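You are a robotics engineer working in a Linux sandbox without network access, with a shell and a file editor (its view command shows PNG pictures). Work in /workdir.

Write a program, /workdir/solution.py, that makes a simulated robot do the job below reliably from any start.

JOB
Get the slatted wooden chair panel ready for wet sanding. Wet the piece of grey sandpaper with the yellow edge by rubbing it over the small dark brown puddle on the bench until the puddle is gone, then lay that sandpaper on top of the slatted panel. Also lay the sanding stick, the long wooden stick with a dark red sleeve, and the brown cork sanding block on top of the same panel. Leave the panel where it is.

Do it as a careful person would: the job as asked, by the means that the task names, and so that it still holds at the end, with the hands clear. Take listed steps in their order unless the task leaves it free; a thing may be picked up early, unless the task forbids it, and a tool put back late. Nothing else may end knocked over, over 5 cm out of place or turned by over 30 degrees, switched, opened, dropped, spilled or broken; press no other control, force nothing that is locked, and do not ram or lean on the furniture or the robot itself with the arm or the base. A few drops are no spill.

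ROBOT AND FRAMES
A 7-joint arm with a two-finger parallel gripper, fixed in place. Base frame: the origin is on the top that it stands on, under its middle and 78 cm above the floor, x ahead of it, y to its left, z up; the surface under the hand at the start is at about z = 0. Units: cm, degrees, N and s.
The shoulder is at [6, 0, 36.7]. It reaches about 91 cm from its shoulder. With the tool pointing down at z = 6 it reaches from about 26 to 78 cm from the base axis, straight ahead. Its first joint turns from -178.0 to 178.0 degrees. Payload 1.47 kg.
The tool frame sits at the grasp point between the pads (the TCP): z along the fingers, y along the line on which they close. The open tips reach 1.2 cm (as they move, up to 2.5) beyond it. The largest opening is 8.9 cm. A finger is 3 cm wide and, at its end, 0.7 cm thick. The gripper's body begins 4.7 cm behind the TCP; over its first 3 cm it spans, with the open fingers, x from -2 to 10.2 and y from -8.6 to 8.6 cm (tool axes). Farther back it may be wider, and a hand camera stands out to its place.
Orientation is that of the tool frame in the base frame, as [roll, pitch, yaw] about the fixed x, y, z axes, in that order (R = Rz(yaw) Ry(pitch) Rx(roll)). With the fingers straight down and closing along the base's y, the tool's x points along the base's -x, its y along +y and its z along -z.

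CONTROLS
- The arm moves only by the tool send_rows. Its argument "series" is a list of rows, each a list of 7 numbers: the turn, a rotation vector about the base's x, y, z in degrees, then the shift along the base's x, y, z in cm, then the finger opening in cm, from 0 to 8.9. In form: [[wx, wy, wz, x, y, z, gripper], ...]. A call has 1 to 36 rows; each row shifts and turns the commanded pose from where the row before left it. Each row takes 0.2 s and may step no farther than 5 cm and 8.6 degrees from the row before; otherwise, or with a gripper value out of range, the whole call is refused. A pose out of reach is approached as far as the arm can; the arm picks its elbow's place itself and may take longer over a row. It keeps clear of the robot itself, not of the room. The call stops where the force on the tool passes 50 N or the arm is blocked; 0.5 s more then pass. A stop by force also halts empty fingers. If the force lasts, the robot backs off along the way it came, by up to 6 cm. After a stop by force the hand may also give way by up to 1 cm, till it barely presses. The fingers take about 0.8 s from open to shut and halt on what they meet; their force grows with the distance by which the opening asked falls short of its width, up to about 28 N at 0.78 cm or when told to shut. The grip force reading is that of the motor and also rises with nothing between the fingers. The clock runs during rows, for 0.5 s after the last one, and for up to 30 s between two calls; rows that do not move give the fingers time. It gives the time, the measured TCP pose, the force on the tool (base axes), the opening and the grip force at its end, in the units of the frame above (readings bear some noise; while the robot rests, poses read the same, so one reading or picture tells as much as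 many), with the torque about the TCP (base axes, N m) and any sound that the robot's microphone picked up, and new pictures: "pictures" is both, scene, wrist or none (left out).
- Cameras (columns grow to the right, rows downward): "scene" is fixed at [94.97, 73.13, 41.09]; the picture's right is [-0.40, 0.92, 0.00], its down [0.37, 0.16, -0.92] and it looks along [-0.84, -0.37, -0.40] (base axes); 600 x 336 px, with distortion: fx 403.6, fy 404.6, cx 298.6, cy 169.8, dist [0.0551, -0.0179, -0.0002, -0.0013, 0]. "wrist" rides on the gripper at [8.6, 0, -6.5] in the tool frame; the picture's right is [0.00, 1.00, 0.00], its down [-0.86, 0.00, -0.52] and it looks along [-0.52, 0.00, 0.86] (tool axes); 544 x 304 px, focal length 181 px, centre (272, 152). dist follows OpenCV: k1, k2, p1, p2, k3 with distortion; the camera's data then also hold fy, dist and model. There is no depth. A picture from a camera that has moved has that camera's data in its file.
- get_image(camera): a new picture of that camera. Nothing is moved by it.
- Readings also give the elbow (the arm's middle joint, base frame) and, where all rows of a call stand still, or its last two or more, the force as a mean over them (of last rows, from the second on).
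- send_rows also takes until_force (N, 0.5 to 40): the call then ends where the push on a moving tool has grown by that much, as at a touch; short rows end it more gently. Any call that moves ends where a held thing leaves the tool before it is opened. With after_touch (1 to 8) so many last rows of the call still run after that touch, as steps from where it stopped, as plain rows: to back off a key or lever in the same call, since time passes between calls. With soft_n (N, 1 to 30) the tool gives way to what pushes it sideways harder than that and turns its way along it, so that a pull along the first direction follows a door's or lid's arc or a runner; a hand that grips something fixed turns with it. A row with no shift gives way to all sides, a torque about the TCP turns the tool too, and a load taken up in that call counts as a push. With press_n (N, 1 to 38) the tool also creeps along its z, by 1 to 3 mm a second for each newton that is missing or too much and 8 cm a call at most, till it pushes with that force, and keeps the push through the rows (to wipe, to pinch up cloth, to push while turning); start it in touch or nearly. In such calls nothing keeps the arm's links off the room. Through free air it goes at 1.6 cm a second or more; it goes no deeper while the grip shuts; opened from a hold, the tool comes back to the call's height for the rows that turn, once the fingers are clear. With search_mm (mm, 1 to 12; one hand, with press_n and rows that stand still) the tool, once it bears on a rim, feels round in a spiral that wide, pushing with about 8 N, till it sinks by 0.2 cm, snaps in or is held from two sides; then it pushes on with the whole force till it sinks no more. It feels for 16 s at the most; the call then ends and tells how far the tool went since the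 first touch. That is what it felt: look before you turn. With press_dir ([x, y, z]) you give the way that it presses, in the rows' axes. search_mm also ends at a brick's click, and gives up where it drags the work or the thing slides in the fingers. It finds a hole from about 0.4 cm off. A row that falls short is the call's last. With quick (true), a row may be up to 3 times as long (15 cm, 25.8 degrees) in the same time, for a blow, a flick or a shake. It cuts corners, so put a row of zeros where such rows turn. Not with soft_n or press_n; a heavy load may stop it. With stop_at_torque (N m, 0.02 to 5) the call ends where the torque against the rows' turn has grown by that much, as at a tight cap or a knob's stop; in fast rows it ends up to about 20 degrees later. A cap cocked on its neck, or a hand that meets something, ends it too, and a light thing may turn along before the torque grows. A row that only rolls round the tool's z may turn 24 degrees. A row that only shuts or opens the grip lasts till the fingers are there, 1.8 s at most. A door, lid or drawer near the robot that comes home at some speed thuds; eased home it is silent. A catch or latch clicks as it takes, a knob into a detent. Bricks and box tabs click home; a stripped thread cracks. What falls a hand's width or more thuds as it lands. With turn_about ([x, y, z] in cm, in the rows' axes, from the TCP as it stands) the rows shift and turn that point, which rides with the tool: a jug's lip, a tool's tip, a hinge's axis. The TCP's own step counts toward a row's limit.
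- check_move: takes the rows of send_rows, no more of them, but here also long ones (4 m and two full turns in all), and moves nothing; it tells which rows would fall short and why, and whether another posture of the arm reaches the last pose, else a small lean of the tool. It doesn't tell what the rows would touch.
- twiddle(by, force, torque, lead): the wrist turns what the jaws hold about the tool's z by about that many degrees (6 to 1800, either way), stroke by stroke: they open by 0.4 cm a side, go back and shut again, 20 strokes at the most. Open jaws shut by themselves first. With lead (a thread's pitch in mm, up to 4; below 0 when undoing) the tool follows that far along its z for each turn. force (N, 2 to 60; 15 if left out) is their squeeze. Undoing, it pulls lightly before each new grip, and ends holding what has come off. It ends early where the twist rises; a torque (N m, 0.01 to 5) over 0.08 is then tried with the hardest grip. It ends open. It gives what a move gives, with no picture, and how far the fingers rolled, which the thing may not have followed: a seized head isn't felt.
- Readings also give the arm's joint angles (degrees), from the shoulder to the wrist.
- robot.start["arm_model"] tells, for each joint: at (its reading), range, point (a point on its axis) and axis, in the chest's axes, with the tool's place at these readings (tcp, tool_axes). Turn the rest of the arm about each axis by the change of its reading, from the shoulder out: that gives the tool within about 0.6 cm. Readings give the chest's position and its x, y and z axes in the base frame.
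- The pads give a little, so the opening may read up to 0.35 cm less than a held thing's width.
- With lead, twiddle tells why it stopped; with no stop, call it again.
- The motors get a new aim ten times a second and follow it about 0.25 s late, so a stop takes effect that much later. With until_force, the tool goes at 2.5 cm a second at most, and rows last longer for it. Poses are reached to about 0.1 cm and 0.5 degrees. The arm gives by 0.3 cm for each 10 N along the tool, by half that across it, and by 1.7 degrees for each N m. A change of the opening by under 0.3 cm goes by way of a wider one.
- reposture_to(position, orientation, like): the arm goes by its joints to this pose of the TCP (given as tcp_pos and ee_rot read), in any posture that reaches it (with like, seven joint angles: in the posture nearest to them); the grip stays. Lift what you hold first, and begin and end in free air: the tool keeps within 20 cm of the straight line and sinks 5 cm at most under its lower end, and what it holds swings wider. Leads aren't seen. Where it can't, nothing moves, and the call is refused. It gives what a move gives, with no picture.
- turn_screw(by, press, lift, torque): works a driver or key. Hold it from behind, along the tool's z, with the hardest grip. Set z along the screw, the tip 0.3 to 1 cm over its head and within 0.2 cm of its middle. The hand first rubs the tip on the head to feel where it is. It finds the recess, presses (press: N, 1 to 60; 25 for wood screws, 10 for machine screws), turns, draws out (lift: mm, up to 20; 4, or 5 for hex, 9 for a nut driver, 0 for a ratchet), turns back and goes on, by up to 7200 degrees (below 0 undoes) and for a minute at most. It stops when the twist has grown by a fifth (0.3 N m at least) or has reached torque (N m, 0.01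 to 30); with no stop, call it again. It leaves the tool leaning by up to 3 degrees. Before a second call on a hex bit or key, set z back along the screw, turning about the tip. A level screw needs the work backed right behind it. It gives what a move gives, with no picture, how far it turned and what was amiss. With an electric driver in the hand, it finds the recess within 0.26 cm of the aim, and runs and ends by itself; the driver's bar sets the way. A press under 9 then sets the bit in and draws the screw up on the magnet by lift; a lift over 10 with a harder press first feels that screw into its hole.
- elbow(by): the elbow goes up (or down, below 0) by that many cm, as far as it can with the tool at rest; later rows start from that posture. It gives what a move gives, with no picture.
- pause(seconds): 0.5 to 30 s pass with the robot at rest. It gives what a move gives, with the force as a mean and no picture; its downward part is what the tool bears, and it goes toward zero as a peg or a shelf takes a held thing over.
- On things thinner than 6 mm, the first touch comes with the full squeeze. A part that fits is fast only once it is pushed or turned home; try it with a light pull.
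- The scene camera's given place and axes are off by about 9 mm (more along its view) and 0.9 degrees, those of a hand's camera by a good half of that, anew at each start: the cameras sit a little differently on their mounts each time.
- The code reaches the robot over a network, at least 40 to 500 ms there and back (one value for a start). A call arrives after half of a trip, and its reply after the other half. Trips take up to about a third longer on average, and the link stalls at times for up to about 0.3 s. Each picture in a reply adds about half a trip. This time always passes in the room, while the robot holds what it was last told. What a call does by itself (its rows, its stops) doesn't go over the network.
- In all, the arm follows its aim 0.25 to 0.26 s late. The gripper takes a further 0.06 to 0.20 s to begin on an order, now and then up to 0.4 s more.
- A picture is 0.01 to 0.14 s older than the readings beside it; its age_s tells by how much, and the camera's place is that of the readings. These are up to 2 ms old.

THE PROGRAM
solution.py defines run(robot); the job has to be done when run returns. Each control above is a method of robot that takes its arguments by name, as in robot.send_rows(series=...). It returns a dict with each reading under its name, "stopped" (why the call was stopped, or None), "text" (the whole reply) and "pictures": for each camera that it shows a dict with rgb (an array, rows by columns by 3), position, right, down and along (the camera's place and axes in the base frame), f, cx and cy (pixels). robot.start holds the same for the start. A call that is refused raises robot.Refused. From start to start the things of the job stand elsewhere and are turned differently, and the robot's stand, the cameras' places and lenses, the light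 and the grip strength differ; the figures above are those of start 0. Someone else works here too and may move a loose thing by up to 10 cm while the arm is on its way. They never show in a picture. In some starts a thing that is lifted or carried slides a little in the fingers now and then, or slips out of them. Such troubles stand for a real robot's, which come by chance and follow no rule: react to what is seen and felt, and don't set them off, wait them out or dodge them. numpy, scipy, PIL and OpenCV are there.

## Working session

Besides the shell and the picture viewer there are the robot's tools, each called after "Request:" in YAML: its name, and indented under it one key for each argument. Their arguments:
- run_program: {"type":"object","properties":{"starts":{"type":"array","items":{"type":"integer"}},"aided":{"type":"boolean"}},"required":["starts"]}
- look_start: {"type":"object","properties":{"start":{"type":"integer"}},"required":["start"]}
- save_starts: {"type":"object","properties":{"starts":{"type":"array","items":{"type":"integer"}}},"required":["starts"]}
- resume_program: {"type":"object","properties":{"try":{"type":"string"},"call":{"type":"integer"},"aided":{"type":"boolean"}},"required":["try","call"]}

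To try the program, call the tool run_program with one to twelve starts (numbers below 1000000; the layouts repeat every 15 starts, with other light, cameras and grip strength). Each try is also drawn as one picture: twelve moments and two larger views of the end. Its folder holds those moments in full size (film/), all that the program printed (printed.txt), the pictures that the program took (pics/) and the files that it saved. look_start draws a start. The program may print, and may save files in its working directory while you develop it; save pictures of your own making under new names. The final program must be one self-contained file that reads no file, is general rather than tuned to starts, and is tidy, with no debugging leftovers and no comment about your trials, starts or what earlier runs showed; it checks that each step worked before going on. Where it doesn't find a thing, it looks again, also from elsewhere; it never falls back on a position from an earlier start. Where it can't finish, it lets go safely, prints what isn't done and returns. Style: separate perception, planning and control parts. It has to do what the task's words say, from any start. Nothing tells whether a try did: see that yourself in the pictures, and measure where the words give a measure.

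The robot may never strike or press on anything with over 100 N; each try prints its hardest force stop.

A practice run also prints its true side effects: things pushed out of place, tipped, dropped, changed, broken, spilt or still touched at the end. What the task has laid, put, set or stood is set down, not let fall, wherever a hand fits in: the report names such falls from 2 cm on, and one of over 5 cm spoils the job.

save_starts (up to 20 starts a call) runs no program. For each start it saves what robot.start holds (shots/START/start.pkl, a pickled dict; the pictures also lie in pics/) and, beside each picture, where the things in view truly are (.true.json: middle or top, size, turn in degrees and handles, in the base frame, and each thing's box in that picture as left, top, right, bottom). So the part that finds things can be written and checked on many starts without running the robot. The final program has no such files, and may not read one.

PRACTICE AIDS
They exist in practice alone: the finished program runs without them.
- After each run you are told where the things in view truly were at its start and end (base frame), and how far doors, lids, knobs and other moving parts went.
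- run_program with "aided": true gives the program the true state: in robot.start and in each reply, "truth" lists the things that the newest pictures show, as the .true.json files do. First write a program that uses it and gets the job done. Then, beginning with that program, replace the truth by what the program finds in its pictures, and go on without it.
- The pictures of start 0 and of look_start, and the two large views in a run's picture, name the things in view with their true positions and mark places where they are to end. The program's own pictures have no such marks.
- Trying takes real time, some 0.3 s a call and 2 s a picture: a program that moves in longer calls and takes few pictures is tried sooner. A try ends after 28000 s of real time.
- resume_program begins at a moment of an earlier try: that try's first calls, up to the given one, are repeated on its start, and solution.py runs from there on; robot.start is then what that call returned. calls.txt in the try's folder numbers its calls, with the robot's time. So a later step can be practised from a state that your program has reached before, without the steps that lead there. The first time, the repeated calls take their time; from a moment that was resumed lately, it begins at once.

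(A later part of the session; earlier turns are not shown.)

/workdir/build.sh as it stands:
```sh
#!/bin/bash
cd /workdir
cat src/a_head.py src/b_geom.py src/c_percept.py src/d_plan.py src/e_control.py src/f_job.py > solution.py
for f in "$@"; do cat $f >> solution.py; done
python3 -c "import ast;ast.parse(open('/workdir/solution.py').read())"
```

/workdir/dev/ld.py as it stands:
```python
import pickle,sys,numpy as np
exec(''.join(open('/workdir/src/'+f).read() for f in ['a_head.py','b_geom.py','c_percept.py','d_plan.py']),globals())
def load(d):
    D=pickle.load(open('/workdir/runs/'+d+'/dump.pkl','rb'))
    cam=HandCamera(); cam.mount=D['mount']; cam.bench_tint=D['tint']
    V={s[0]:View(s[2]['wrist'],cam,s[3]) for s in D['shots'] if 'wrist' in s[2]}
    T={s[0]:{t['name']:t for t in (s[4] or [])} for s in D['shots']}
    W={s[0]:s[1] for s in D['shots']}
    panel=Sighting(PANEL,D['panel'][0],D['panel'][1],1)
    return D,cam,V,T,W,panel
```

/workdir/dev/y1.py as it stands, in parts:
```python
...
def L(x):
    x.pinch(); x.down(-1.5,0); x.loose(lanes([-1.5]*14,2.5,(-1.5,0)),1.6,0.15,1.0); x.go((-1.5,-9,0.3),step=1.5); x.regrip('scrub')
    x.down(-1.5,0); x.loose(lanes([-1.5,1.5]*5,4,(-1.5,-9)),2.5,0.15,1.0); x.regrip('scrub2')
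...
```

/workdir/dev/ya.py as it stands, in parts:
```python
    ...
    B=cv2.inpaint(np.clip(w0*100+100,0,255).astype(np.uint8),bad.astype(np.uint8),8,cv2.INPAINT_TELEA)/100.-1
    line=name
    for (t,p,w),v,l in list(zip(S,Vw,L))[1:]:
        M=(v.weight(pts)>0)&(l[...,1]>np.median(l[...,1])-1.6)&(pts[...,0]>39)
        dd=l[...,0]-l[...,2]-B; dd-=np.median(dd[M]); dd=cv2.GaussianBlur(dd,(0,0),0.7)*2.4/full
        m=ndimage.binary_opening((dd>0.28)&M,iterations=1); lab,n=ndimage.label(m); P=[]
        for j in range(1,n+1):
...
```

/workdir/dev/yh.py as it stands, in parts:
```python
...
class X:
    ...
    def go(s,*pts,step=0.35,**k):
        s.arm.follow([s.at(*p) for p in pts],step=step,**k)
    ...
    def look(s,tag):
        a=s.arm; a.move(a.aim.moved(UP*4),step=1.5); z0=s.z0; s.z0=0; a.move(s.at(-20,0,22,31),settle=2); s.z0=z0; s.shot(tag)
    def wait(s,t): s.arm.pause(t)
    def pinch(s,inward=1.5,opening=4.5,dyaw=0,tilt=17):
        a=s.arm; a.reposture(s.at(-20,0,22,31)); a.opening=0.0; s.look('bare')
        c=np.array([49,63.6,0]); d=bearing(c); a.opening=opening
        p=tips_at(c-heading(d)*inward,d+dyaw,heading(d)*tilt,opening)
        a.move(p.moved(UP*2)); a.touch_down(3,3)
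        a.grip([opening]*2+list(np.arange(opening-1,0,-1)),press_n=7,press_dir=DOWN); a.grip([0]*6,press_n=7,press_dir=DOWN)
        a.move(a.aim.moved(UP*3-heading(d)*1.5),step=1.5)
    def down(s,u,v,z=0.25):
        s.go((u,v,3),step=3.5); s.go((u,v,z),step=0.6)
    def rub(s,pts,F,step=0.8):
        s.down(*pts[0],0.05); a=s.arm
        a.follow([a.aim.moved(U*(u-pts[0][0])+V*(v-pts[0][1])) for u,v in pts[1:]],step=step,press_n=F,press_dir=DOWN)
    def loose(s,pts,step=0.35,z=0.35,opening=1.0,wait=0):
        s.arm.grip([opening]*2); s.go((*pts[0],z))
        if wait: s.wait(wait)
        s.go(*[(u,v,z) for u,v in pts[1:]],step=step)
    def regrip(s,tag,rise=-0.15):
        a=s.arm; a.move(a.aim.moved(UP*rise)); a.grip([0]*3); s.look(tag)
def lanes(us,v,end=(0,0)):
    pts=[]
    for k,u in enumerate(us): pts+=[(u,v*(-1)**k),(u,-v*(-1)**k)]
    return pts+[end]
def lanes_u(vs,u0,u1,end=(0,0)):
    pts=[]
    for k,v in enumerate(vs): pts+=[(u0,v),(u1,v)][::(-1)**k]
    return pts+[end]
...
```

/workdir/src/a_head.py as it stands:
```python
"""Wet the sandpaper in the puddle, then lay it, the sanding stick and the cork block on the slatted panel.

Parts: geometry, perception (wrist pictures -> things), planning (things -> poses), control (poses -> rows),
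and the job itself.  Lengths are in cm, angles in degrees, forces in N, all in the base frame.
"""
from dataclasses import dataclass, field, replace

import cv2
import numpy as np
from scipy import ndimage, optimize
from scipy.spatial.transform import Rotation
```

Request:
run_program:
  starts: [180,195,210,225,240,255,270,285,300,315,330,345]
  aided: true

```text
start 180: the program ran to its end; ended at 132 s after 43 calls; force stops 0; side effects: sandpaper is still touched; picture: runs/021_start180/film.png
truly, at the start (base frame, cm): grey sandpaper middle [49.0, 63.6, 0.2], its own corners [[51.4, 70.0, 0.4], [44.2, 67.3, 0.2], [46.9, 57.9, 1.1], [54.2, 59.6, 0.0]], 100% lying open; slatted chair panel middle [10.0, 45.8, 1.4], turned 92.0 degrees; sanding stick middle [35.3, 51.8, 1.4], turned -82.0 degrees; sanding block middle [39.9, 16.6, 1.5], turned -8.0 degrees; crumpled sandpaper scrap middle [66.6, 40.9, 0.4], its own corners [[67.4, 42.3, 0.1], [65.0, 41.5, 0.0], [65.7, 39.3, 0.0], [68.0, 40.5, 0.1]], 100% lying open; crumpled paper scrap middle [69.4, 45.5, 0.6], its own corners [[69.1, 48.9, 0.3], [65.9, 46.7, 0.4], [69.8, 42.0, 0.0], [73.3, 44.9, 0.1]], 100% lying open
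truly, at the end (base frame, cm): grey sandpaper middle [39.7, 38.3, 22.3], its own corners [[42.8, 43.8, 24.0], [37.0, 40.6, 20.2], [36.2, 33.6, 21.6], [43.1, 35.6, 20.3]], 61% lying open; slatted chair panel middle [10.0, 45.8, 1.4], turned 92.0 degrees; sanding stick middle [35.3, 51.8, 1.4], turned -82.0 degrees; sanding block middle [39.9, 16.6, 1.5], turned -8.0 degrees; crumpled sandpaper scrap middle [66.6, 40.9, 0.4], its own corners [[67.4, 42.3, 0.1], [65.0, 41.5, 0.0], [65.7, 39.3, 0.0], [68.0, 40.5, 0.1]], 100% lying open; crumpled paper scrap middle [69.4, 45.5, 0.6], its own corners [[69.1, 48.9, 0.3], [65.9, 46.7, 0.4], [69.8, 42.0, 0.0], [73.3, 44.9, 0.1]], 100% lying open

start 195: the program ran to its end; ended at 116 s after 41 calls; force stops 0; side effects: sandpaper is still touched; picture: runs/021_start195/film.png
truly, at the start (base frame, cm): grey sandpaper middle [49.0, 63.6, 0.2], its own corners [[51.4, 70.0, 0.4], [44.2, 67.4, 0.2], [46.9, 57.9, 1.1], [54.2, 59.6, 0.0]], 100% lying open; slatted chair panel middle [10.0, 45.8, 1.4], turned 92.0 degrees; sanding stick middle [35.3, 51.8, 1.4], turned -82.0 degrees; sanding block middle [39.9, 16.6, 1.5], turned -8.0 degrees
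truly, at the end (base frame, cm): grey sandpaper middle [39.4, 38.3, 22.0], its own corners [[42.1, 44.3, 22.7], [36.2, 40.2, 20.2], [35.9, 33.5, 22.3], [42.5, 35.4, 19.5]], 66% lying open; slatted chair panel middle [10.0, 45.8, 1.4], turned 92.0 degrees; sanding stick middle [35.3, 51.8, 1.4], turned -82.0 degrees; sanding block middle [39.9, 16.6, 1.5], turned -8.0 degrees; crumpled sandpaper scrap middle [66.5, 41.0, 0.4], its own corners [[67.4, 42.4, 0.1], [65.0, 41.5, 0.0], [65.7, 39.4, 0.0], [68.0, 40.5, 0.1]], 100% lying open; crumpled paper scrap middle [69.3, 45.6, 0.6], its own corners [[69.1, 48.9, 0.3], [65.8, 46.8, 0.4], [69.8, 42.0, 0.0], [73.3, 45.0, 0.1]], 100% lying open

start 210: the program ran to its end; ended at 127 s after 44 calls; force stops 0; side effects: sandpaper is still touched; picture: runs/021_start210/film.png
truly, at the start (base frame, cm): grey sandpaper middle [49.0, 63.6, 0.2], its own corners [[51.4, 70.0, 0.4], [44.2, 67.3, 0.2], [46.9, 57.9, 1.1], [54.2, 59.6, 0.0]], 100% lying open; slatted chair panel middle [10.0, 45.8, 1.4], turned 92.0 degrees; sanding stick middle [35.3, 51.8, 1.4], turned -82.0 degrees; sanding block middle [39.9, 16.6, 1.5], turned -8.0 degrees; crumpled sandpaper scrap middle [66.6, 40.9, 0.4], its own corners [[67.4, 42.3, 0.1], [65.0, 41.5, 0.0], [65.7, 39.3, 0.0], [68.0, 40.5, 0.1]], 100% lying open
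truly, at the end (base frame, cm): grey sandpaper middle [39.7, 38.3, 22.3], its own corners [[43.1, 43.7, 23.9], [37.3, 40.7, 19.9], [36.1, 33.6, 21.6], [43.1, 35.6, 20.1]], 62% lying open; slatted chair panel middle [10.0, 45.8, 1.4], turned 92.0 degrees; sanding stick middle [35.3, 51.8, 1.4], turned -82.0 degrees; sanding block middle [39.9, 16.6, 1.5], turned -8.0 degrees; crumpled sandpaper scrap middle [66.6, 40.9, 0.4], its own corners [[67.4, 42.3, 0.1], [65.0, 41.5, 0.0], [65.7, 39.3, 0.0], [68.0, 40.5, 0.1]], 100% lying open; crumpled paper scrap middle [69.4, 45.5, 0.6], its own corners [[69.1, 48.9, 0.3], [65.9, 46.7, 0.4], [69.8, 42.0, 0.0], [73.3, 44.9, 0.1]], 100% lying open

start 225: the program ran to its end; ended at 72 s after 26 calls; force stops 0; side effects: sandpaper is still touched; picture: runs/021_start225/film.png
truly, at the start (base frame, cm): grey sandpaper middle [49.0, 63.6, 0.2], its own corners [[51.4, 70.0, 0.4], [44.2, 67.3, 0.2], [46.9, 57.9, 1.1], [54.2, 59.6, 0.0]], 100% lying open; slatted chair panel middle [10.0, 45.8, 1.4], turned 92.0 degrees; sanding stick middle [35.3, 51.8, 1.4], turned -82.0 degrees; sanding block middle [39.9, 16.6, 1.5], turned -8.0 degrees
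truly, at the end (base frame, cm): grey sandpaper middle [40.0, 38.4, 22.4], its own corners [[43.2, 44.0, 23.6], [37.3, 40.6, 20.2], [36.3, 33.9, 21.8], [43.4, 35.5, 20.5]], 61% lying open; slatted chair panel middle [10.0, 45.8, 1.4], turned 92.0 degrees; sanding stick middle [35.3, 51.8, 1.4], turned -82.0 degrees; sanding block middle [39.9, 16.6, 1.5], turned -8.0 degrees; crumpled sandpaper scrap middle [66.6, 40.9, 0.4], its own corners [[67.4, 42.3, 0.1], [65.0, 41.5, 0.0], [65.7, 39.3, 0.0], [68.0, 40.5, 0.1]], 100% lying open; crumpled paper scrap middle [69.4, 45.5, 0.6], its own corners [[69.1, 48.9, 0.3], [65.9, 46.7, 0.4], [69.8, 42.0, 0.0], [73.3, 44.9, 0.1]], 100% lying open

start 240: the program ran to its end; ended at 67 s after 23 calls; force stops 0; side effects: sandpaper is still touched; picture: runs/021_start240/film.png
truly, at the start (base frame, cm): grey sandpaper middle [49.0, 63.6, 0.2], its own corners [[51.4, 70.0, 0.4], [44.2, 67.3, 0.2], [46.9, 57.9, 1.1], [54.2, 59.6, 0.0]], 100% lying open; slatted chair panel middle [10.0, 45.8, 1.4], turned 92.0 degrees; sanding stick middle [35.3, 51.8, 1.4], turned -82.0 degrees; sanding block middle [39.9, 16.6, 1.5], turned -8.0 degrees
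truly, at the end (base frame, cm): grey sandpaper middle [39.5, 38.3, 22.4], its own corners [[42.4, 44.0, 24.4], [37.1, 40.6, 20.1], [35.8, 33.7, 21.8], [42.8, 35.5, 20.4]], 61% lying open; slatted chair panel middle [10.0, 45.8, 1.4], turned 92.0 degrees; sanding stick middle [35.3, 51.8, 1.4], turned -82.0 degrees; sanding block middle [39.9, 16.6, 1.5], turned -8.0 degrees; crumpled sandpaper scrap middle [66.6, 40.9, 0.4], its own corners [[67.4, 42.3, 0.1], [65.0, 41.5, 0.0], [65.7, 39.3, 0.0], [68.0, 40.5, 0.1]], 100% lying open; crumpled paper scrap middle [69.4, 45.5, 0.6], its own corners [[69.1, 48.9, 0.3], [65.9, 46.7, 0.4], [69.8, 42.0, 0.0], [73.3, 44.9, 0.1]], 100% lying open

start 255: the program ran to its end; ended at 94 s after 35 calls; force stops 0; side effects: sandpaper is still touched; picture: runs/021_start255/film.png
truly, at the start (base frame, cm): grey sandpaper middle [49.0, 63.6, 0.2], its own corners [[51.4, 70.0, 0.4], [44.2, 67.3, 0.2], [46.9, 57.9, 1.1], [54.2, 59.6, 0.0]], 100% lying open; slatted chair panel middle [10.0, 45.8, 1.4], turned 92.0 degrees; sanding stick middle [35.3, 51.8, 1.4], turned -82.0 degrees; sanding block middle [39.9, 16.6, 1.5], turned -8.0 degrees; crumpled sandpaper scrap middle [66.6, 40.9, 0.4], its own corners [[67.4, 42.3, 0.1], [65.0, 41.5, 0.0], [65.7, 39.3, 0.0], [68.0, 40.5, 0.1]], 100% lying open; crumpled paper scrap middle [69.4, 45.5, 0.6], its own corners [[69.1, 48.9, 0.3], [65.9, 46.7, 0.4], [69.8, 42.0, 0.0], [73.3, 44.9, 0.1]], 100% lying open
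truly, at the end (base frame, cm): grey sandpaper middle [39.5, 38.4, 22.8], its own corners [[42.3, 44.2, 24.7], [36.9, 40.6, 20.6], [36.1, 33.7, 22.5], [42.8, 35.7, 20.5]], 61% lying open; slatted chair panel middle [10.0, 45.8, 1.4], turned 92.0 degrees; sanding stick middle [35.3, 51.8, 1.4], turned -82.0 degrees; sanding block middle [39.9, 16.6, 1.5], turned -8.0 degrees; crumpled sandpaper scrap middle [66.6, 40.9, 0.4], its own corners [[67.4, 42.3, 0.1], [65.0, 41.5, 0.0], [65.7, 39.3, 0.0], [68.0, 40.5, 0.1]], 100% lying open; crumpled paper scrap middle [69.4, 45.5, 0.6], its own corners [[69.1, 48.9, 0.3], [65.9, 46.7, 0.4], [69.8, 42.0, 0.0], [73.3, 44.9, 0.1]], 100% lying open

start 270: the program ran to its end; ended at 94 s after 34 calls; force stops 0; side effects: sandpaper is still touched; picture: runs/021_start270/film.png
truly, at the start (base frame, cm): grey sandpaper middle [49.0, 63.6, 0.2], its own corners [[51.4, 70.0, 0.4], [44.2, 67.4, 0.2], [46.9, 57.9, 1.1], [54.2, 59.6, 0.0]], 100% lying open; slatted chair panel middle [10.0, 45.8, 1.4], turned 92.0 degrees; sanding stick middle [35.3, 51.8, 1.4], turned -82.0 degrees; sanding block middle [39.9, 16.6, 1.5], turned -8.0 degrees
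truly, at the end (base frame, cm): grey sandpaper middle [39.9, 39.0, 22.8], its own corners [[42.5, 44.9, 24.7], [36.8, 41.2, 20.9], [36.6, 34.3, 22.1], [43.4, 36.3, 20.4]], 64% lying open; slatted chair panel middle [10.0, 45.8, 1.4], turned 92.0 degrees; sanding stick middle [35.3, 51.8, 1.4], turned -82.0 degrees; sanding block middle [39.9, 16.6, 1.5], turned -8.0 degrees; crumpled sandpaper scrap middle [66.5, 41.0, 0.4], its own corners [[67.4, 42.4, 0.1], [65.0, 41.5, 0.0], [65.7, 39.4, 0.0], [68.0, 40.5, 0.1]], 100% lying open; crumpled paper scrap middle [69.3, 45.6, 0.6], its own corners [[69.1, 48.9, 0.3], [65.8, 46.8, 0.4], [69.8, 42.0, 0.0], [73.3, 45.0, 0.1]], 100% lying open

start 285: the program ran to its end; ended at 120 s after 36 calls; force stops 0; side effects: sandpaper is still touched; picture: runs/021_start285/film.png
truly, at the start (base frame, cm): grey sandpaper middle [49.0, 63.6, 0.2], its own corners [[51.4, 70.0, 0.4], [44.2, 67.3, 0.2], [46.9, 57.9, 1.1], [54.2, 59.6, 0.0]], 100% lying open; slatted chair panel middle [10.0, 45.8, 1.4], turned 92.0 degrees; sanding stick middle [35.3, 51.8, 1.4], turned -82.0 degrees; sanding block middle [39.9, 16.6, 1.5], turned -8.0 degrees; crumpled sandpaper scrap middle [66.6, 40.9, 0.4], its own corners [[67.4, 42.3, 0.1], [65.0, 41.5, 0.0], [65.7, 39.3, 0.0], [68.0, 40.5, 0.1]], 100% lying open
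truly, at the end (base frame, cm): grey sandpaper middle [39.2, 38.0, 21.8], its own corners [[42.5, 43.4, 23.7], [36.7, 40.4, 19.7], [35.3, 33.7, 21.0], [42.3, 35.3, 19.3]], 62% lying open; slatted chair panel middle [10.0, 45.8, 1.4], turned 92.0 degrees; sanding stick middle [35.3, 51.8, 1.4], turned -82.0 degrees; sanding block middle [39.9, 16.6, 1.5], turned -8.0 degrees; crumpled sandpaper scrap middle [66.6, 40.9, 0.4], its own corners [[67.4, 42.3, 0.1], [65.0, 41.5, 0.0], [65.7, 39.3, 0.0], [68.0, 40.5, 0.1]], 100% lying open; crumpled paper scrap middle [69.4, 45.5, 0.6], its own corners [[69.1, 48.9, 0.3], [65.9, 46.7, 0.4], [69.8, 42.0, 0.0], [73.3, 44.9, 0.1]], 100% lying open

start 300: the program ran to its end; ended at 90 s after 25 calls; force stops 0; side effects: sandpaper is still touched; picture: runs/021_start300/film.png
truly, at the start (base frame, cm): grey sandpaper middle [49.0, 63.6, 0.2], its own corners [[51.4, 70.0, 0.4], [44.2, 67.3, 0.2], [46.9, 57.9, 1.1], [54.2, 59.6, 0.0]], 100% lying open; slatted chair panel middle [10.0, 45.8, 1.4], turned 92.0 degrees; sanding stick middle [35.3, 51.8, 1.4], turned -82.0 degrees; sanding block middle [39.9, 16.6, 1.5], turned -8.0 degrees
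truly, at the end (base frame, cm): grey sandpaper middle [39.1, 38.4, 22.4], its own corners [[42.7, 43.7, 23.9], [37.0, 40.7, 19.9], [35.7, 33.5, 22.1], [41.7, 36.6, 18.9]], 54% lying open; slatted chair panel middle [10.0, 45.8, 1.4], turned 92.0 degrees; sanding stick middle [35.3, 51.8, 1.4], turned -82.0 degrees; sanding block middle [39.9, 16.6, 1.5], turned -8.0 degrees; crumpled sandpaper scrap middle [66.6, 40.9, 0.4], its own corners [[67.4, 42.3, 0.1], [65.0, 41.5, 0.0], [65.7, 39.3, 0.0], [68.0, 40.5, 0.1]], 100% lying open; crumpled paper scrap middle [69.4, 45.5, 0.6], its own corners [[69.1, 48.9, 0.3], [65.9, 46.7, 0.4], [69.8, 42.0, 0.0], [73.3, 44.9, 0.1]], 100% lying open

start 315: the program ran to its end; ended at 96 s after 36 calls; force stops 0; side effects: none; picture: runs/021_start315/film.png
truly, at the start (base frame, cm): grey sandpaper middle [49.0, 63.6, 0.2], its own corners [[51.4, 70.0, 0.4], [44.2, 67.3, 0.2], [46.9, 57.9, 1.1], [54.2, 59.6, 0.0]], 100% lying open; slatted chair panel middle [10.0, 45.8, 1.4], turned 92.0 degrees; sanding stick middle [35.3, 51.8, 1.4], turned -82.0 degrees; sanding block middle [39.9, 16.6, 1.5], turned -8.0 degrees
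truly, at the end (base frame, cm): grey sandpaper middle [48.1, 63.6, 0.2], its own corners [[50.7, 69.9, 0.4], [43.4, 67.5, 0.2], [45.7, 58.0, 1.2], [53.1, 59.4, 0.0]], 100% lying open; slatted chair panel middle [10.0, 45.8, 1.4], turned 92.0 degrees; sanding stick middle [35.3, 51.8, 1.4], turned -82.0 degrees; sanding block middle [39.9, 16.6, 1.5], turned -8.0 degrees; crumpled sandpaper scrap middle [66.6, 40.9, 0.4], its own corners [[67.4, 42.3, 0.1], [65.0, 41.5, 0.0], [65.7, 39.3, 0.0], [68.0, 40.5, 0.1]], 100% lying open; crumpled paper scrap middle [69.4, 45.5, 0.6], its own corners [[69.1, 48.9, 0.3], [65.9, 46.7, 0.4], [69.8, 42.0, 0.0], [73.3, 44.9, 0.1]], 100% lying open

start 330: the program ran to its end; ended at 138 s after 37 calls; force stops 0; side effects: sandpaper is still touched; picture: runs/021_start330/film.png
truly, at the start (base frame, cm): grey sandpaper middle [49.0, 63.6, 0.2], its own corners [[51.4, 70.0, 0.4], [44.2, 67.3, 0.2], [46.9, 57.9, 1.1], [54.2, 59.6, 0.0]], 100% lying open; slatted chair panel middle [10.0, 45.8, 1.4], turned 92.0 degrees; sanding stick middle [35.3, 51.8, 1.4], turned -82.0 degrees; sanding block middle [39.9, 16.6, 1.5], turned -8.0 degrees; glossy amber crest board middle [-33.8, 59.6, 4.1], turned 109.0 degrees
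truly, at the end (base frame, cm): grey sandpaper middle [39.7, 38.6, 21.9], its own corners [[42.9, 44.1, 23.3], [36.7, 41.0, 20.2], [36.1, 33.9, 21.2], [43.1, 35.7, 19.9]], 63% lying open; slatted chair panel middle [10.0, 45.8, 1.4], turned 92.0 degrees; sanding stick middle [35.3, 51.8, 1.4], turned -82.0 degrees; sanding block middle [39.9, 16.6, 1.5], turned -8.0 degrees; crumpled sandpaper scrap middle [66.6, 40.9, 0.4], its own corners [[67.4, 42.3, 0.1], [65.0, 41.5, 0.0], [65.7, 39.3, 0.0], [68.0, 40.5, 0.1]], 100% lying open; crumpled paper scrap middle [69.4, 45.5, 0.6], its own corners [[69.1, 48.9, 0.3], [65.9, 46.7, 0.4], [69.8, 42.0, 0.0], [73.3, 44.9, 0.1]], 100% lying open

start 345: the program ran to its end; ended at 100 s after 32 calls; force stops 0; side effects: sandpaper is still touched; picture: runs/021_start345/film.png
truly, at the start (base frame, cm): grey sandpaper middle [49.0, 63.6, 0.2], its own corners [[51.4, 70.0, 0.4], [44.2, 67.4, 0.2], [46.9, 57.9, 1.1], [54.2, 59.6, 0.0]], 100% lying open; slatted chair panel middle [10.0, 45.8, 1.4], turned 92.0 degrees; sanding stick middle [35.3, 51.8, 1.4], turned -82.0 degrees; sanding block middle [39.9, 16.6, 1.5], turned -8.0 degrees; crumpled sandpaper scrap middle [66.5, 41.0, 0.4], its own corners [[67.4, 42.4, 0.1], [65.0, 41.5, 0.0], [65.7, 39.4, 0.0], [68.0, 40.5, 0.1]], 100% lying open; crumpled paper scrap middle [69.3, 45.6, 0.6], its own corners [[69.1, 48.9, 0.3], [65.8, 46.8, 0.4], [69.8, 42.0, 0.0], [73.3, 45.0, 0.1]], 100% lying open
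truly, at the end (base frame, cm): grey sandpaper middle [39.7, 38.5, 22.3], its own corners [[43.2, 43.9, 24.0], [37.6, 40.8, 19.8], [35.7, 34.2, 21.6], [42.5, 36.1, 19.5]], 54% lying open; slatted chair panel middle [10.0, 45.8, 1.4], turned 92.0 degrees; sanding stick middle [35.3, 51.8, 1.4], turned -82.0 degrees; sanding block middle [39.9, 16.6, 1.5], turned -8.0 degrees; crumpled sandpaper scrap middle [66.5, 41.0, 0.4], its own corners [[67.4, 42.4, 0.1], [65.0, 41.5, 0.0], [65.7, 39.4, 0.0], [68.0, 40.5, 0.1]], 100% lying open; crumpled paper scrap middle [69.3, 45.6, 0.6], its own corners [[69.1, 48.9, 0.3], [65.8, 46.8, 0.4], [69.8, 42.0, 0.0], [73.3, 45.0, 0.1]], 100% lying open
```

```bash
cd /workdir; cat runs/021_start180/variant.txt; echo; python3 dev/ya.py 021
```

```text
A /workdir/runs/021_start180
A | P2 w0.19 A19 31/15/5 | smearG w0.19 A27 47/24/10 | loose w0.16 A32 54/25/8
B | P1 w0.18 A22 38/21/10 | P1b w0.15 A26 45/23/10
C | P2 w0.16 A5 7/3/1 | smearL w0.20 A5 9/5/2 | smearL2 w0.21 A16 23/10/3
D | wideG w0.17 A19 42/29/20 | loose w0.17 A10 17/9/4
E | 15N w0.17 A22 47/28/16 | 15Nb w0.17 A15 27/14/6
F | open2.5 w0.16 A16 27/15/7 | again w0.15 A14 21/10/4
G | inward w0.21 A19 31/15/6 | inward2 w0.19 A15 22/10/5
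H | spiralout w0.20 A17 29/15/7 | spiralin w0.21 A25 38/17/6
I | Ghover w0.18 A12 21/11/5 | Ghover2 w0.18 A14 20/8/1
J | upright w0.02 A6 17/13/11 | again w0.00 A5 17/13/11
K | creep w0.20 A4 7/4/2 | back w0.20 A10 18/9/4
L | scrub w0.23 A13 25/14/9 | scrub2 w0.21 A23 31/12/2
```

View /workdir/tmp/a.png

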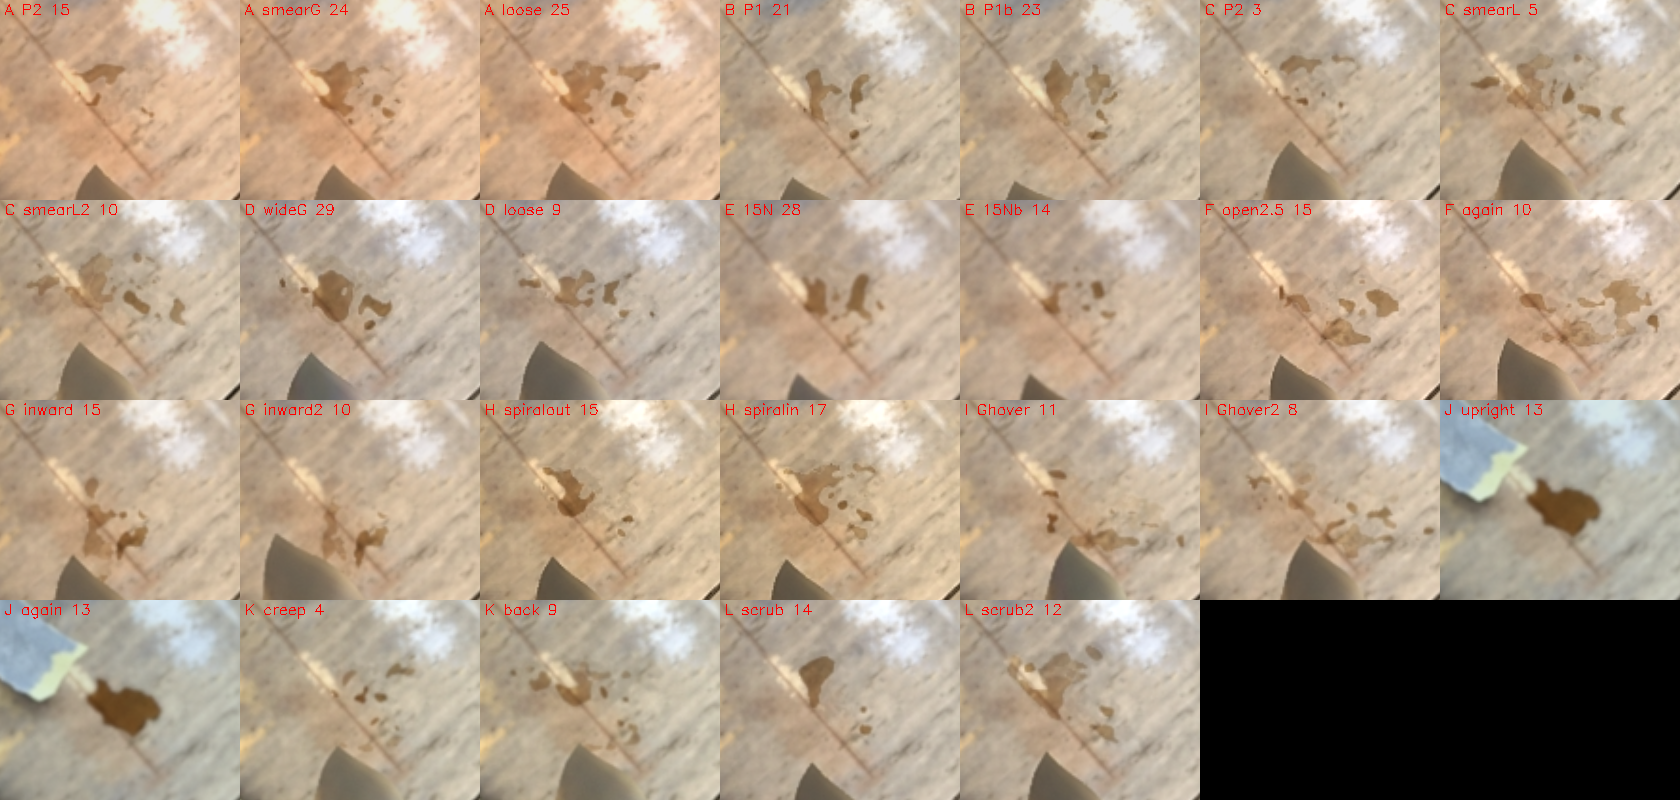

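```bash
cd /workdir; python3 - <<'E'
s=open('/workdir/dev/ya.py').read()
s=s.replace("    line=name\n","    line=name; g0=L[0][...,1]; G0=cv2.inpaint(np.clip(g0*50+250,0,255).astype(np.uint8),bad.astype(np.uint8),8,cv2.INPAINT_TELEA)/50.\n")
s=s.replace("m=ndimage.binary_opening((dd>0.28)&M,","dk=G0-l[...,1]; dk-=np.median(dk[M]); m=ndimage.binary_opening((dd>0.28)&(dk>0.27)&M&(uu>-5.5),")
open('/workdir/dev/ya.py','w').write(s)
E
python3 dev/ya.py 021
cat > dev/y2.py <<'E'
def A(x):
    x.pinch(); x.down(-1.5,7); x.loose([(-1.5,7),(-1.5,-9)],0.04); x.regrip('creep.04')
def B(x):
    x.pinch(); x.down(-1.5,7); x.loose([(-1.5,7),(-1.5,-9)],0.16); x.regrip('creep.16'); x.wait(20); x.down(-1,8); x.loose([(-1,8),(-1,-9)],0.16); x.regrip('again')
def C(x):
    x.pinch(); x.rub([(-1,6),(-1,-8)],15,0.1); x.look('creep15N'); x.wait(20); x.rub([(1,7),(1,-8)],15,0.15); x.look('again'); x.rub([(3,7),(3,-8)],15,0.15); x.look('again')
def D(x):
    x.pinch(); x.rub([(0,0)]+lanes([0,-1.5,1.5,3],3.5),25); x.look('25N'); x.wait(20); x.rub(lanes([-3,-1.5,0,1.5,3,4.5],5),25,0.6); x.look('25Nb'); x.wait(20); x.rub(lanes_u([-4,-3,-2,-1,0,1,2,3,4],-3,5),25,0.8); x.look('25Nc')
def E(x):
    x.pinch(); x.down(6,0); x.loose([(6,0),(-11,0)],0.08); x.regrip('creep in')
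def F(x):
    x.pinch(); x.down(-1.5,7,0.8); x.go((-1.5,-9,0.8),step=0.08); x.look('creepG.8'); x.wait(20); x.down(-1,8,0.8); x.go((-1,-9,0.8),step=0.16); x.look('again')
def G(x):
    x.pinch(); x.down(-1.5,-7); x.loose([(-1.5,-7),(-1.5,8)],0.08); x.regrip('creep rev')
def H(x):
    x.pinch(opening=6.5,inward=1); x.down(-1,7); x.loose([(-1,7),(-1,-9)],0.08); x.regrip('bigfold')
    x.down(-1,7); x.loose([(-1,7),(-1,-9)],0.16,z=0.15,opening=3); x.regrip('again')
VARIANTS=[A,B,C,D,E,F,G,H]
E
./build.sh dev/yh.py dev/y2.py
```

```text
A | P2 w0.19 A7 14/7/4 | smearG w0.19 A16 30/17/9 | loose w0.16 A21 36/18/7
B | P1 w0.18 A10 20/11/6 | P1b w0.15 A15 26/14/7
C | P2 w0.16 A5 7/3/1 | smearL w0.20 A6 10/5/2 | smearL2 w0.21 A16 23/10/3
D | wideG w0.17 A19 42/28/20 | loose w0.17 A10 17/9/4
E | 15N w0.17 A13 31/21/15 | 15Nb w0.17 A6 12/8/5
F | open2.5 w0.16 A16 27/14/7 | again w0.15 A14 21/10/4
G | inward w0.21 A15 26/14/7 | inward2 w0.19 A11 18/9/5
H | spiralout w0.20 A12 22/13/8 | spiralin w0.21 A19 31/15/6
I | Ghover w0.18 A11 20/11/5 | Ghover2 w0.18 A14 20/8/1
J | upright w0.02 A6 17/13/11 | again w0.00 A5 17/13/11
K | creep w0.20 A4 7/4/2 | back w0.20 A10 18/9/4
L | scrub w0.23 A11 23/14/9 | scrub2 w0.21 A21 29/12/2
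```

Request:
run_program:
  starts: [240,255,270,285,300,315,330,345]
  aided: true

```text
start 240: the program ran to its end; ended at 132 s after 30 calls; force stops 0; side effects: sandpaper is still touched; picture: runs/022_start240/film.png
truly, at the start (base frame, cm): grey sandpaper middle [49.0, 63.6, 0.2], its own corners [[51.4, 70.0, 0.4], [44.2, 67.3, 0.2], [46.9, 57.9, 1.1], [54.2, 59.6, 0.0]], 100% lying open; slatted chair panel middle [10.0, 45.8, 1.4], turned 92.0 degrees; sanding stick middle [35.3, 51.8, 1.4], turned -82.0 degrees; sanding block middle [39.9, 16.6, 1.5], turned -8.0 degrees
truly, at the end (base frame, cm): grey sandpaper middle [39.7, 37.6, 21.8], its own corners [[43.3, 42.9, 23.2], [37.0, 40.1, 19.8], [36.1, 32.9, 21.1], [43.0, 34.9, 19.5]], 62% lying open; slatted chair panel middle [10.0, 45.8, 1.4], turned 92.0 degrees; sanding stick middle [35.3, 51.8, 1.4], turned -82.0 degrees; sanding block middle [39.9, 16.6, 1.5], turned -8.0 degrees; crumpled sandpaper scrap middle [66.6, 40.9, 0.4], its own corners [[67.4, 42.3, 0.1], [65.0, 41.5, 0.0], [65.7, 39.3, 0.0], [68.0, 40.5, 0.1]], 100% lying open; crumpled paper scrap middle [69.4, 45.5, 0.6], its own corners [[69.1, 48.9, 0.3], [65.9, 46.7, 0.4], [69.8, 42.0, 0.0], [73.3, 44.9, 0.1]], 100% lying open

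start 255: the program ran to its end; ended at 124 s after 34 calls; force stops 0; side effects: sandpaper is still touched; picture: runs/022_start255/film.png
truly, at the start (base frame, cm): grey sandpaper middle [49.0, 63.6, 0.2], its own corners [[51.4, 70.0, 0.4], [44.2, 67.3, 0.2], [46.9, 57.9, 1.1], [54.2, 59.6, 0.0]], 100% lying open; slatted chair panel middle [10.0, 45.8, 1.4], turned 92.0 degrees; sanding stick middle [35.3, 51.8, 1.4], turned -82.0 degrees; sanding block middle [39.9, 16.6, 1.5], turned -8.0 degrees; crumpled sandpaper scrap middle [66.6, 40.9, 0.4], its own corners [[67.4, 42.3, 0.1], [65.0, 41.5, 0.0], [65.7, 39.3, 0.0], [68.0, 40.5, 0.1]], 100% lying open; crumpled paper scrap middle [69.4, 45.5, 0.6], its own corners [[69.1, 48.9, 0.3], [65.9, 46.7, 0.4], [69.8, 42.0, 0.0], [73.3, 44.9, 0.1]], 100% lying open
truly, at the end (base frame, cm): grey sandpaper middle [39.4, 38.1, 22.8], its own corners [[42.9, 43.4, 24.4], [36.6, 40.7, 21.0], [35.7, 33.6, 22.0], [42.9, 35.2, 20.9]], 65% lying open; slatted chair panel middle [10.0, 45.8, 1.4], turned 92.0 degrees; sanding stick middle [35.3, 51.8, 1.4], turned -82.0 degrees; sanding block middle [39.9, 16.6, 1.5], turned -8.0 degrees; crumpled sandpaper scrap middle [66.6, 40.9, 0.4], its own corners [[67.4, 42.3, 0.1], [65.0, 41.5, 0.0], [65.7, 39.3, 0.0], [68.0, 40.5, 0.1]], 100% lying open; crumpled paper scrap middle [69.4, 45.5, 0.6], its own corners [[69.1, 48.9, 0.3], [65.9, 46.7, 0.4], [69.8, 42.0, 0.0], [73.3, 44.9, 0.1]], 100% lying open

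start 270: the program ran to its end; ended at 141 s after 35 calls; force stops 0; side effects: sandpaper is still touched; picture: runs/022_start270/film.png
truly, at the start (base frame, cm): grey sandpaper middle [49.0, 63.6, 0.2], its own corners [[51.4, 70.0, 0.4], [44.2, 67.4, 0.2], [46.9, 57.9, 1.1], [54.2, 59.6, 0.0]], 100% lying open; slatted chair panel middle [10.0, 45.8, 1.4], turned 92.0 degrees; sanding stick middle [35.3, 51.8, 1.4], turned -82.0 degrees; sanding block middle [39.9, 16.6, 1.5], turned -8.0 degrees
truly, at the end (base frame, cm): grey sandpaper middle [39.8, 38.7, 22.6], its own corners [[43.2, 44.1, 24.4], [37.6, 41.0, 20.2], [35.6, 34.6, 21.9], [42.6, 36.0, 20.1]], 56% lying open; slatted chair panel middle [10.0, 45.8, 1.4], turned 92.0 degrees; sanding stick middle [35.3, 51.8, 1.4], turned -82.0 degrees; sanding block middle [39.9, 16.6, 1.5], turned -8.0 degrees; crumpled sandpaper scrap middle [66.5, 41.0, 0.4], its own corners [[67.4, 42.4, 0.1], [65.0, 41.5, 0.0], [65.7, 39.4, 0.0], [68.0, 40.5, 0.1]], 100% lying open; crumpled paper scrap middle [69.3, 45.6, 0.6], its own corners [[69.1, 48.9, 0.3], [65.8, 46.8, 0.4], [69.8, 42.0, 0.0], [73.3, 45.0, 0.1]], 100% lying open

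start 285: the program ran to its end; ended at 156 s after 34 calls; force stops 0; side effects: sandpaper is still touched; picture: runs/022_start285/film.png
truly, at the start (base frame, cm): grey sandpaper middle [49.0, 63.6, 0.2], its own corners [[51.4, 70.0, 0.4], [44.2, 67.3, 0.2], [46.9, 57.9, 1.1], [54.2, 59.6, 0.0]], 100% lying open; slatted chair panel middle [10.0, 45.8, 1.4], turned 92.0 degrees; sanding stick middle [35.3, 51.8, 1.4], turned -82.0 degrees; sanding block middle [39.9, 16.6, 1.5], turned -8.0 degrees; crumpled sandpaper scrap middle [66.6, 40.9, 0.4], its own corners [[67.4, 42.3, 0.1], [65.0, 41.5, 0.0], [65.7, 39.3, 0.0], [68.0, 40.5, 0.1]], 100% lying open
truly, at the end (base frame, cm): grey sandpaper middle [39.6, 37.9, 22.4], its own corners [[43.2, 43.3, 23.8], [37.3, 40.2, 20.1], [35.4, 33.9, 21.7], [42.4, 35.0, 20.1]], 59% lying open; slatted chair panel middle [10.0, 45.8, 1.4], turned 92.0 degrees; sanding stick middle [35.3, 51.8, 1.4], turned -82.0 degrees; sanding block middle [39.9, 16.6, 1.5], turned -8.0 degrees; crumpled sandpaper scrap middle [66.6, 40.9, 0.4], its own corners [[67.4, 42.3, 0.1], [65.0, 41.5, 0.0], [65.7, 39.3, 0.0], [68.0, 40.5, 0.1]], 100% lying open; crumpled paper scrap middle [69.4, 45.5, 0.6], its own corners [[69.1, 48.9, 0.3], [65.9, 46.7, 0.4], [69.8, 42.0, 0.0], [73.3, 44.9, 0.1]], 100% lying open

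start 300: the program ran to its end; ended at 88 s after 24 calls; force stops 0; side effects: sandpaper is still touched; picture: runs/022_start300/film.png
truly, at the start (base frame, cm): grey sandpaper middle [49.0, 63.6, 0.2], its own corners [[51.4, 70.0, 0.4], [44.2, 67.3, 0.2], [46.9, 57.9, 1.1], [54.2, 59.6, 0.0]], 100% lying open; slatted chair panel middle [10.0, 45.8, 1.4], turned 92.0 degrees; sanding stick middle [35.3, 51.8, 1.4], turned -82.0 degrees; sanding block middle [39.9, 16.6, 1.5], turned -8.0 degrees
truly, at the end (base frame, cm): grey sandpaper middle [40.1, 37.9, 21.8], its own corners [[42.7, 43.7, 23.8], [37.7, 40.0, 19.4], [36.5, 33.3, 21.2], [43.4, 35.3, 19.4]], 57% lying open; slatted chair panel middle [10.0, 45.8, 1.4], turned 92.0 degrees; sanding stick middle [35.3, 51.8, 1.4], turned -82.0 degrees; sanding block middle [39.9, 16.6, 1.5], turned -8.0 degrees; crumpled sandpaper scrap middle [66.6, 40.9, 0.4], its own corners [[67.4, 42.3, 0.1], [65.0, 41.5, 0.0], [65.7, 39.3, 0.0], [68.0, 40.5, 0.1]], 100% lying open; crumpled paper scrap middle [69.4, 45.5, 0.6], its own corners [[69.1, 48.9, 0.3], [65.9, 46.7, 0.4], [69.8, 42.0, 0.0], [73.3, 44.9, 0.1]], 100% lying open

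start 315: the program ran to its end; ended at 124 s after 29 calls; force stops 0; side effects: sandpaper is still touched; picture: runs/022_start315/film.png
truly, at the start (base frame, cm): grey sandpaper middle [49.0, 63.6, 0.2], its own corners [[51.4, 70.0, 0.4], [44.2, 67.3, 0.2], [46.9, 57.9, 1.1], [54.2, 59.6, 0.0]], 100% lying open; slatted chair panel middle [10.0, 45.8, 1.4], turned 92.0 degrees; sanding stick middle [35.3, 51.8, 1.4], turned -82.0 degrees; sanding block middle [39.9, 16.6, 1.5], turned -8.0 degrees
truly, at the end (base frame, cm): grey sandpaper middle [39.7, 38.4, 22.5], its own corners [[43.0, 43.8, 24.5], [37.1, 41.0, 20.3], [36.1, 33.8, 21.8], [43.0, 35.9, 20.4]], 59% lying open; slatted chair panel middle [10.0, 45.8, 1.4], turned 92.0 degrees; sanding stick middle [35.3, 51.8, 1.4], turned -82.0 degrees; sanding block middle [39.9, 16.6, 1.5], turned -8.0 degrees; crumpled sandpaper scrap middle [66.6, 40.9, 0.4], its own corners [[67.4, 42.3, 0.1], [65.0, 41.5, 0.0], [65.7, 39.3, 0.0], [68.0, 40.5, 0.1]], 100% lying open; crumpled paper scrap middle [69.4, 45.5, 0.6], its own corners [[69.1, 48.9, 0.3], [65.9, 46.7, 0.4], [69.8, 42.0, 0.0], [73.3, 44.9, 0.1]], 100% lying open

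start 330: the program ran to its end; ended at 85 s after 24 calls; force stops 0; side effects: sandpaper is still touched; picture: runs/022_start330/film.png
truly, at the start (base frame, cm): grey sandpaper middle [49.0, 63.6, 0.2], its own corners [[51.4, 70.0, 0.4], [44.2, 67.3, 0.2], [46.9, 57.9, 1.1], [54.2, 59.6, 0.0]], 100% lying open; slatted chair panel middle [10.0, 45.8, 1.4], turned 92.0 degrees; sanding stick middle [35.3, 51.8, 1.4], turned -82.0 degrees; sanding block middle [39.9, 16.6, 1.5], turned -8.0 degrees; glossy amber crest board middle [-33.8, 59.6, 4.1], turned 109.0 degrees
truly, at the end (base frame, cm): grey sandpaper middle [39.4, 37.7, 22.6], its own corners [[42.2, 43.2, 24.8], [36.8, 39.8, 20.5], [36.6, 32.7, 22.3], [42.2, 36.3, 18.9]], 56% lying open; slatted chair panel middle [10.0, 45.8, 1.4], turned 92.0 degrees; sanding stick middle [35.3, 51.8, 1.4], turned -82.0 degrees; sanding block middle [39.9, 16.6, 1.5], turned -8.0 degrees; crumpled sandpaper scrap middle [66.6, 40.9, 0.4], its own corners [[67.4, 42.3, 0.1], [65.0, 41.5, 0.0], [65.7, 39.3, 0.0], [68.0, 40.5, 0.1]], 100% lying open; crumpled paper scrap middle [69.4, 45.5, 0.6], its own corners [[69.1, 48.9, 0.3], [65.9, 46.7, 0.4], [69.8, 42.0, 0.0], [73.3, 44.9, 0.1]], 100% lying open

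start 345: the program ran to its end; ended at 126 s after 36 calls; force stops 0; side effects: sandpaper is still touched; picture: runs/022_start345/film.png
truly, at the start (base frame, cm): grey sandpaper middle [49.0, 63.6, 0.2], its own corners [[51.4, 70.0, 0.4], [44.2, 67.4, 0.2], [46.9, 57.9, 1.1], [54.2, 59.6, 0.0]], 100% lying open; slatted chair panel middle [10.0, 45.8, 1.4], turned 92.0 degrees; sanding stick middle [35.3, 51.8, 1.4], turned -82.0 degrees; sanding block middle [39.9, 16.6, 1.5], turned -8.0 degrees; crumpled sandpaper scrap middle [66.5, 41.0, 0.4], its own corners [[67.4, 42.4, 0.1], [65.0, 41.5, 0.0], [65.7, 39.4, 0.0], [68.0, 40.5, 0.1]], 100% lying open; crumpled paper scrap middle [69.3, 45.6, 0.6], its own corners [[69.1, 48.9, 0.3], [65.8, 46.8, 0.4], [69.8, 42.0, 0.0], [73.3, 45.0, 0.1]], 100% lying open
truly, at the end (base frame, cm): grey sandpaper middle [39.0, 37.0, 23.3], its own corners [[42.8, 41.7, 26.1], [37.8, 39.3, 21.1], [35.0, 32.6, 21.9], [41.6, 35.7, 20.6]], 37% lying open; slatted chair panel middle [10.0, 45.8, 1.4], turned 92.0 degrees; sanding stick middle [35.3, 51.8, 1.4], turned -82.0 degrees; sanding block middle [39.9, 16.6, 1.5], turned -8.0 degrees; crumpled sandpaper scrap middle [66.5, 41.0, 0.4], its own corners [[67.4, 42.4, 0.1], [65.0, 41.5, 0.0], [65.7, 39.4, 0.0], [68.0, 40.5, 0.1]], 100% lying open; crumpled paper scrap middle [69.3, 45.6, 0.6], its own corners [[69.1, 48.9, 0.3], [65.8, 46.8, 0.4], [69.8, 42.0, 0.0], [73.3, 45.0, 0.1]], 100% lying open
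```

```bash
cd /workdir; python3 dev/ya.py 022
```

```text
A | creep.04 w0.21 A11 19/9/4
B | creep.16 w0.19 A13 23/14/8 | again w0.20 A9 14/6/2
C | creep15N w0.18 A11 23/14/9 | again w0.18 A11 20/12/7 | again w0.18 A11 19/11/6
D | 25N w0.17 A19 43/29/20 | 25Nb w0.17 A9 20/13/8 | 25Nc w0.17 A13 25/15/9
E | creep in w0.17 A23 41/22/11
F | creepG.8 w0.18 A18 39/23/13 | again w0.18 A17 26/11/1
G | creep rev w0.18 A4 8/5/3
H | bigfold w0.21 A37 63/35/17 | again w0.28 A17 27/14/6
```

View /workdir/tmp/a.png

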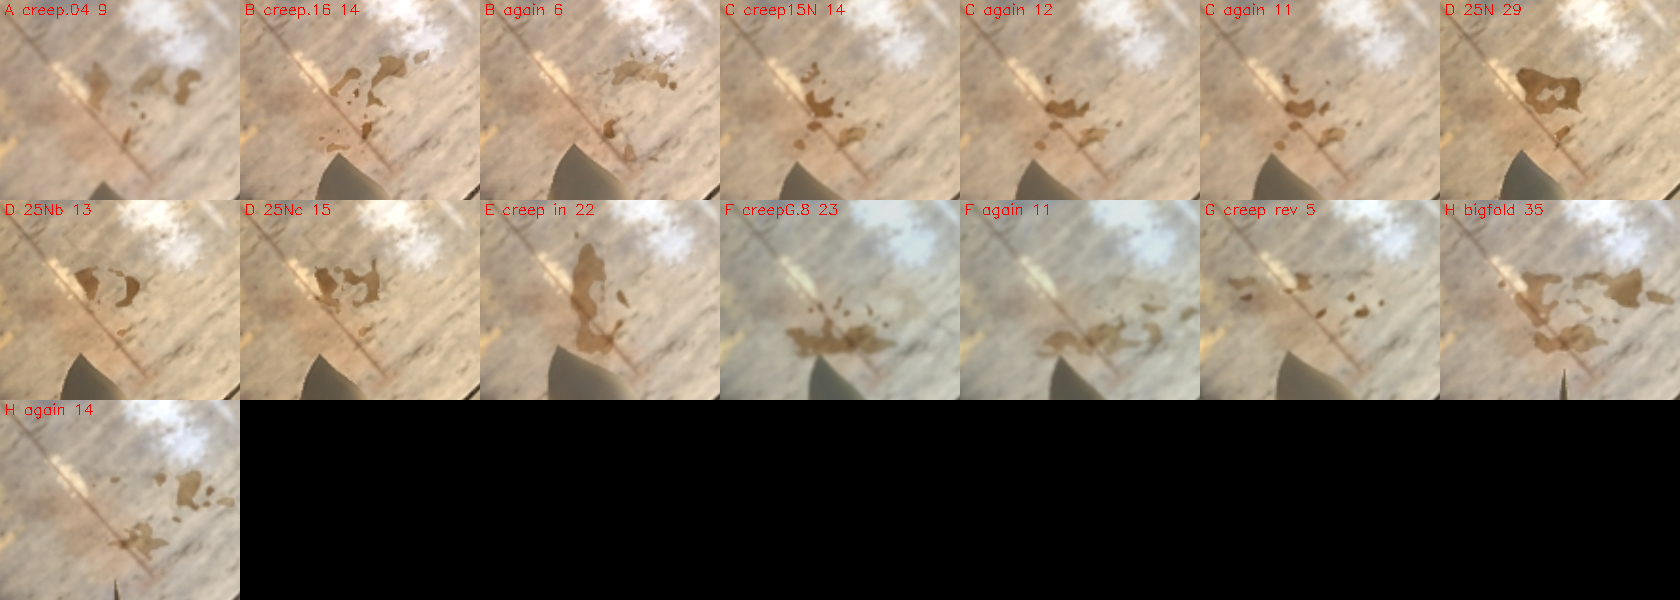

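```bash
cd /workdir; cat > dev/y3.py <<'E'
US=[-1.5,0.5,-2.5,1.5,-1.5,0,-1]
def A(x):
    x.pinch()
    for k,u in enumerate(US):
        x.down(u,8); x.loose([(u,8),(u,-10)],0.2); x.regrip('L.2'); x.wait(10)
def B(x):
    x.pinch()
    for k,u in enumerate(US):
        x.down(u,8,0.4); x.go((u,-10,0.4),step=0.2); x.look('G.2'); x.wait(10)
def C(x):
    x.pinch()
    for k,u in enumerate(US):
        x.down(u,8); x.loose([(u,8),(u,-10)],0.3 if k==0 else 1.2); x.regrip('Lfast'); x.wait(10)
def D(x):
    x.pinch()
    for k,u in enumerate(US):
        x.down(u,8,0.2); x.loose([(u,8),(u,-10)],0.25,z=0.2,opening=1.0 if k==0 else 3.0); x.regrip('Lwide',-0.1); x.wait(10)
VARIANTS=[A,B,C,D]
E
./build.sh dev/yh.py dev/y3.py
```

```text
(no output)
```

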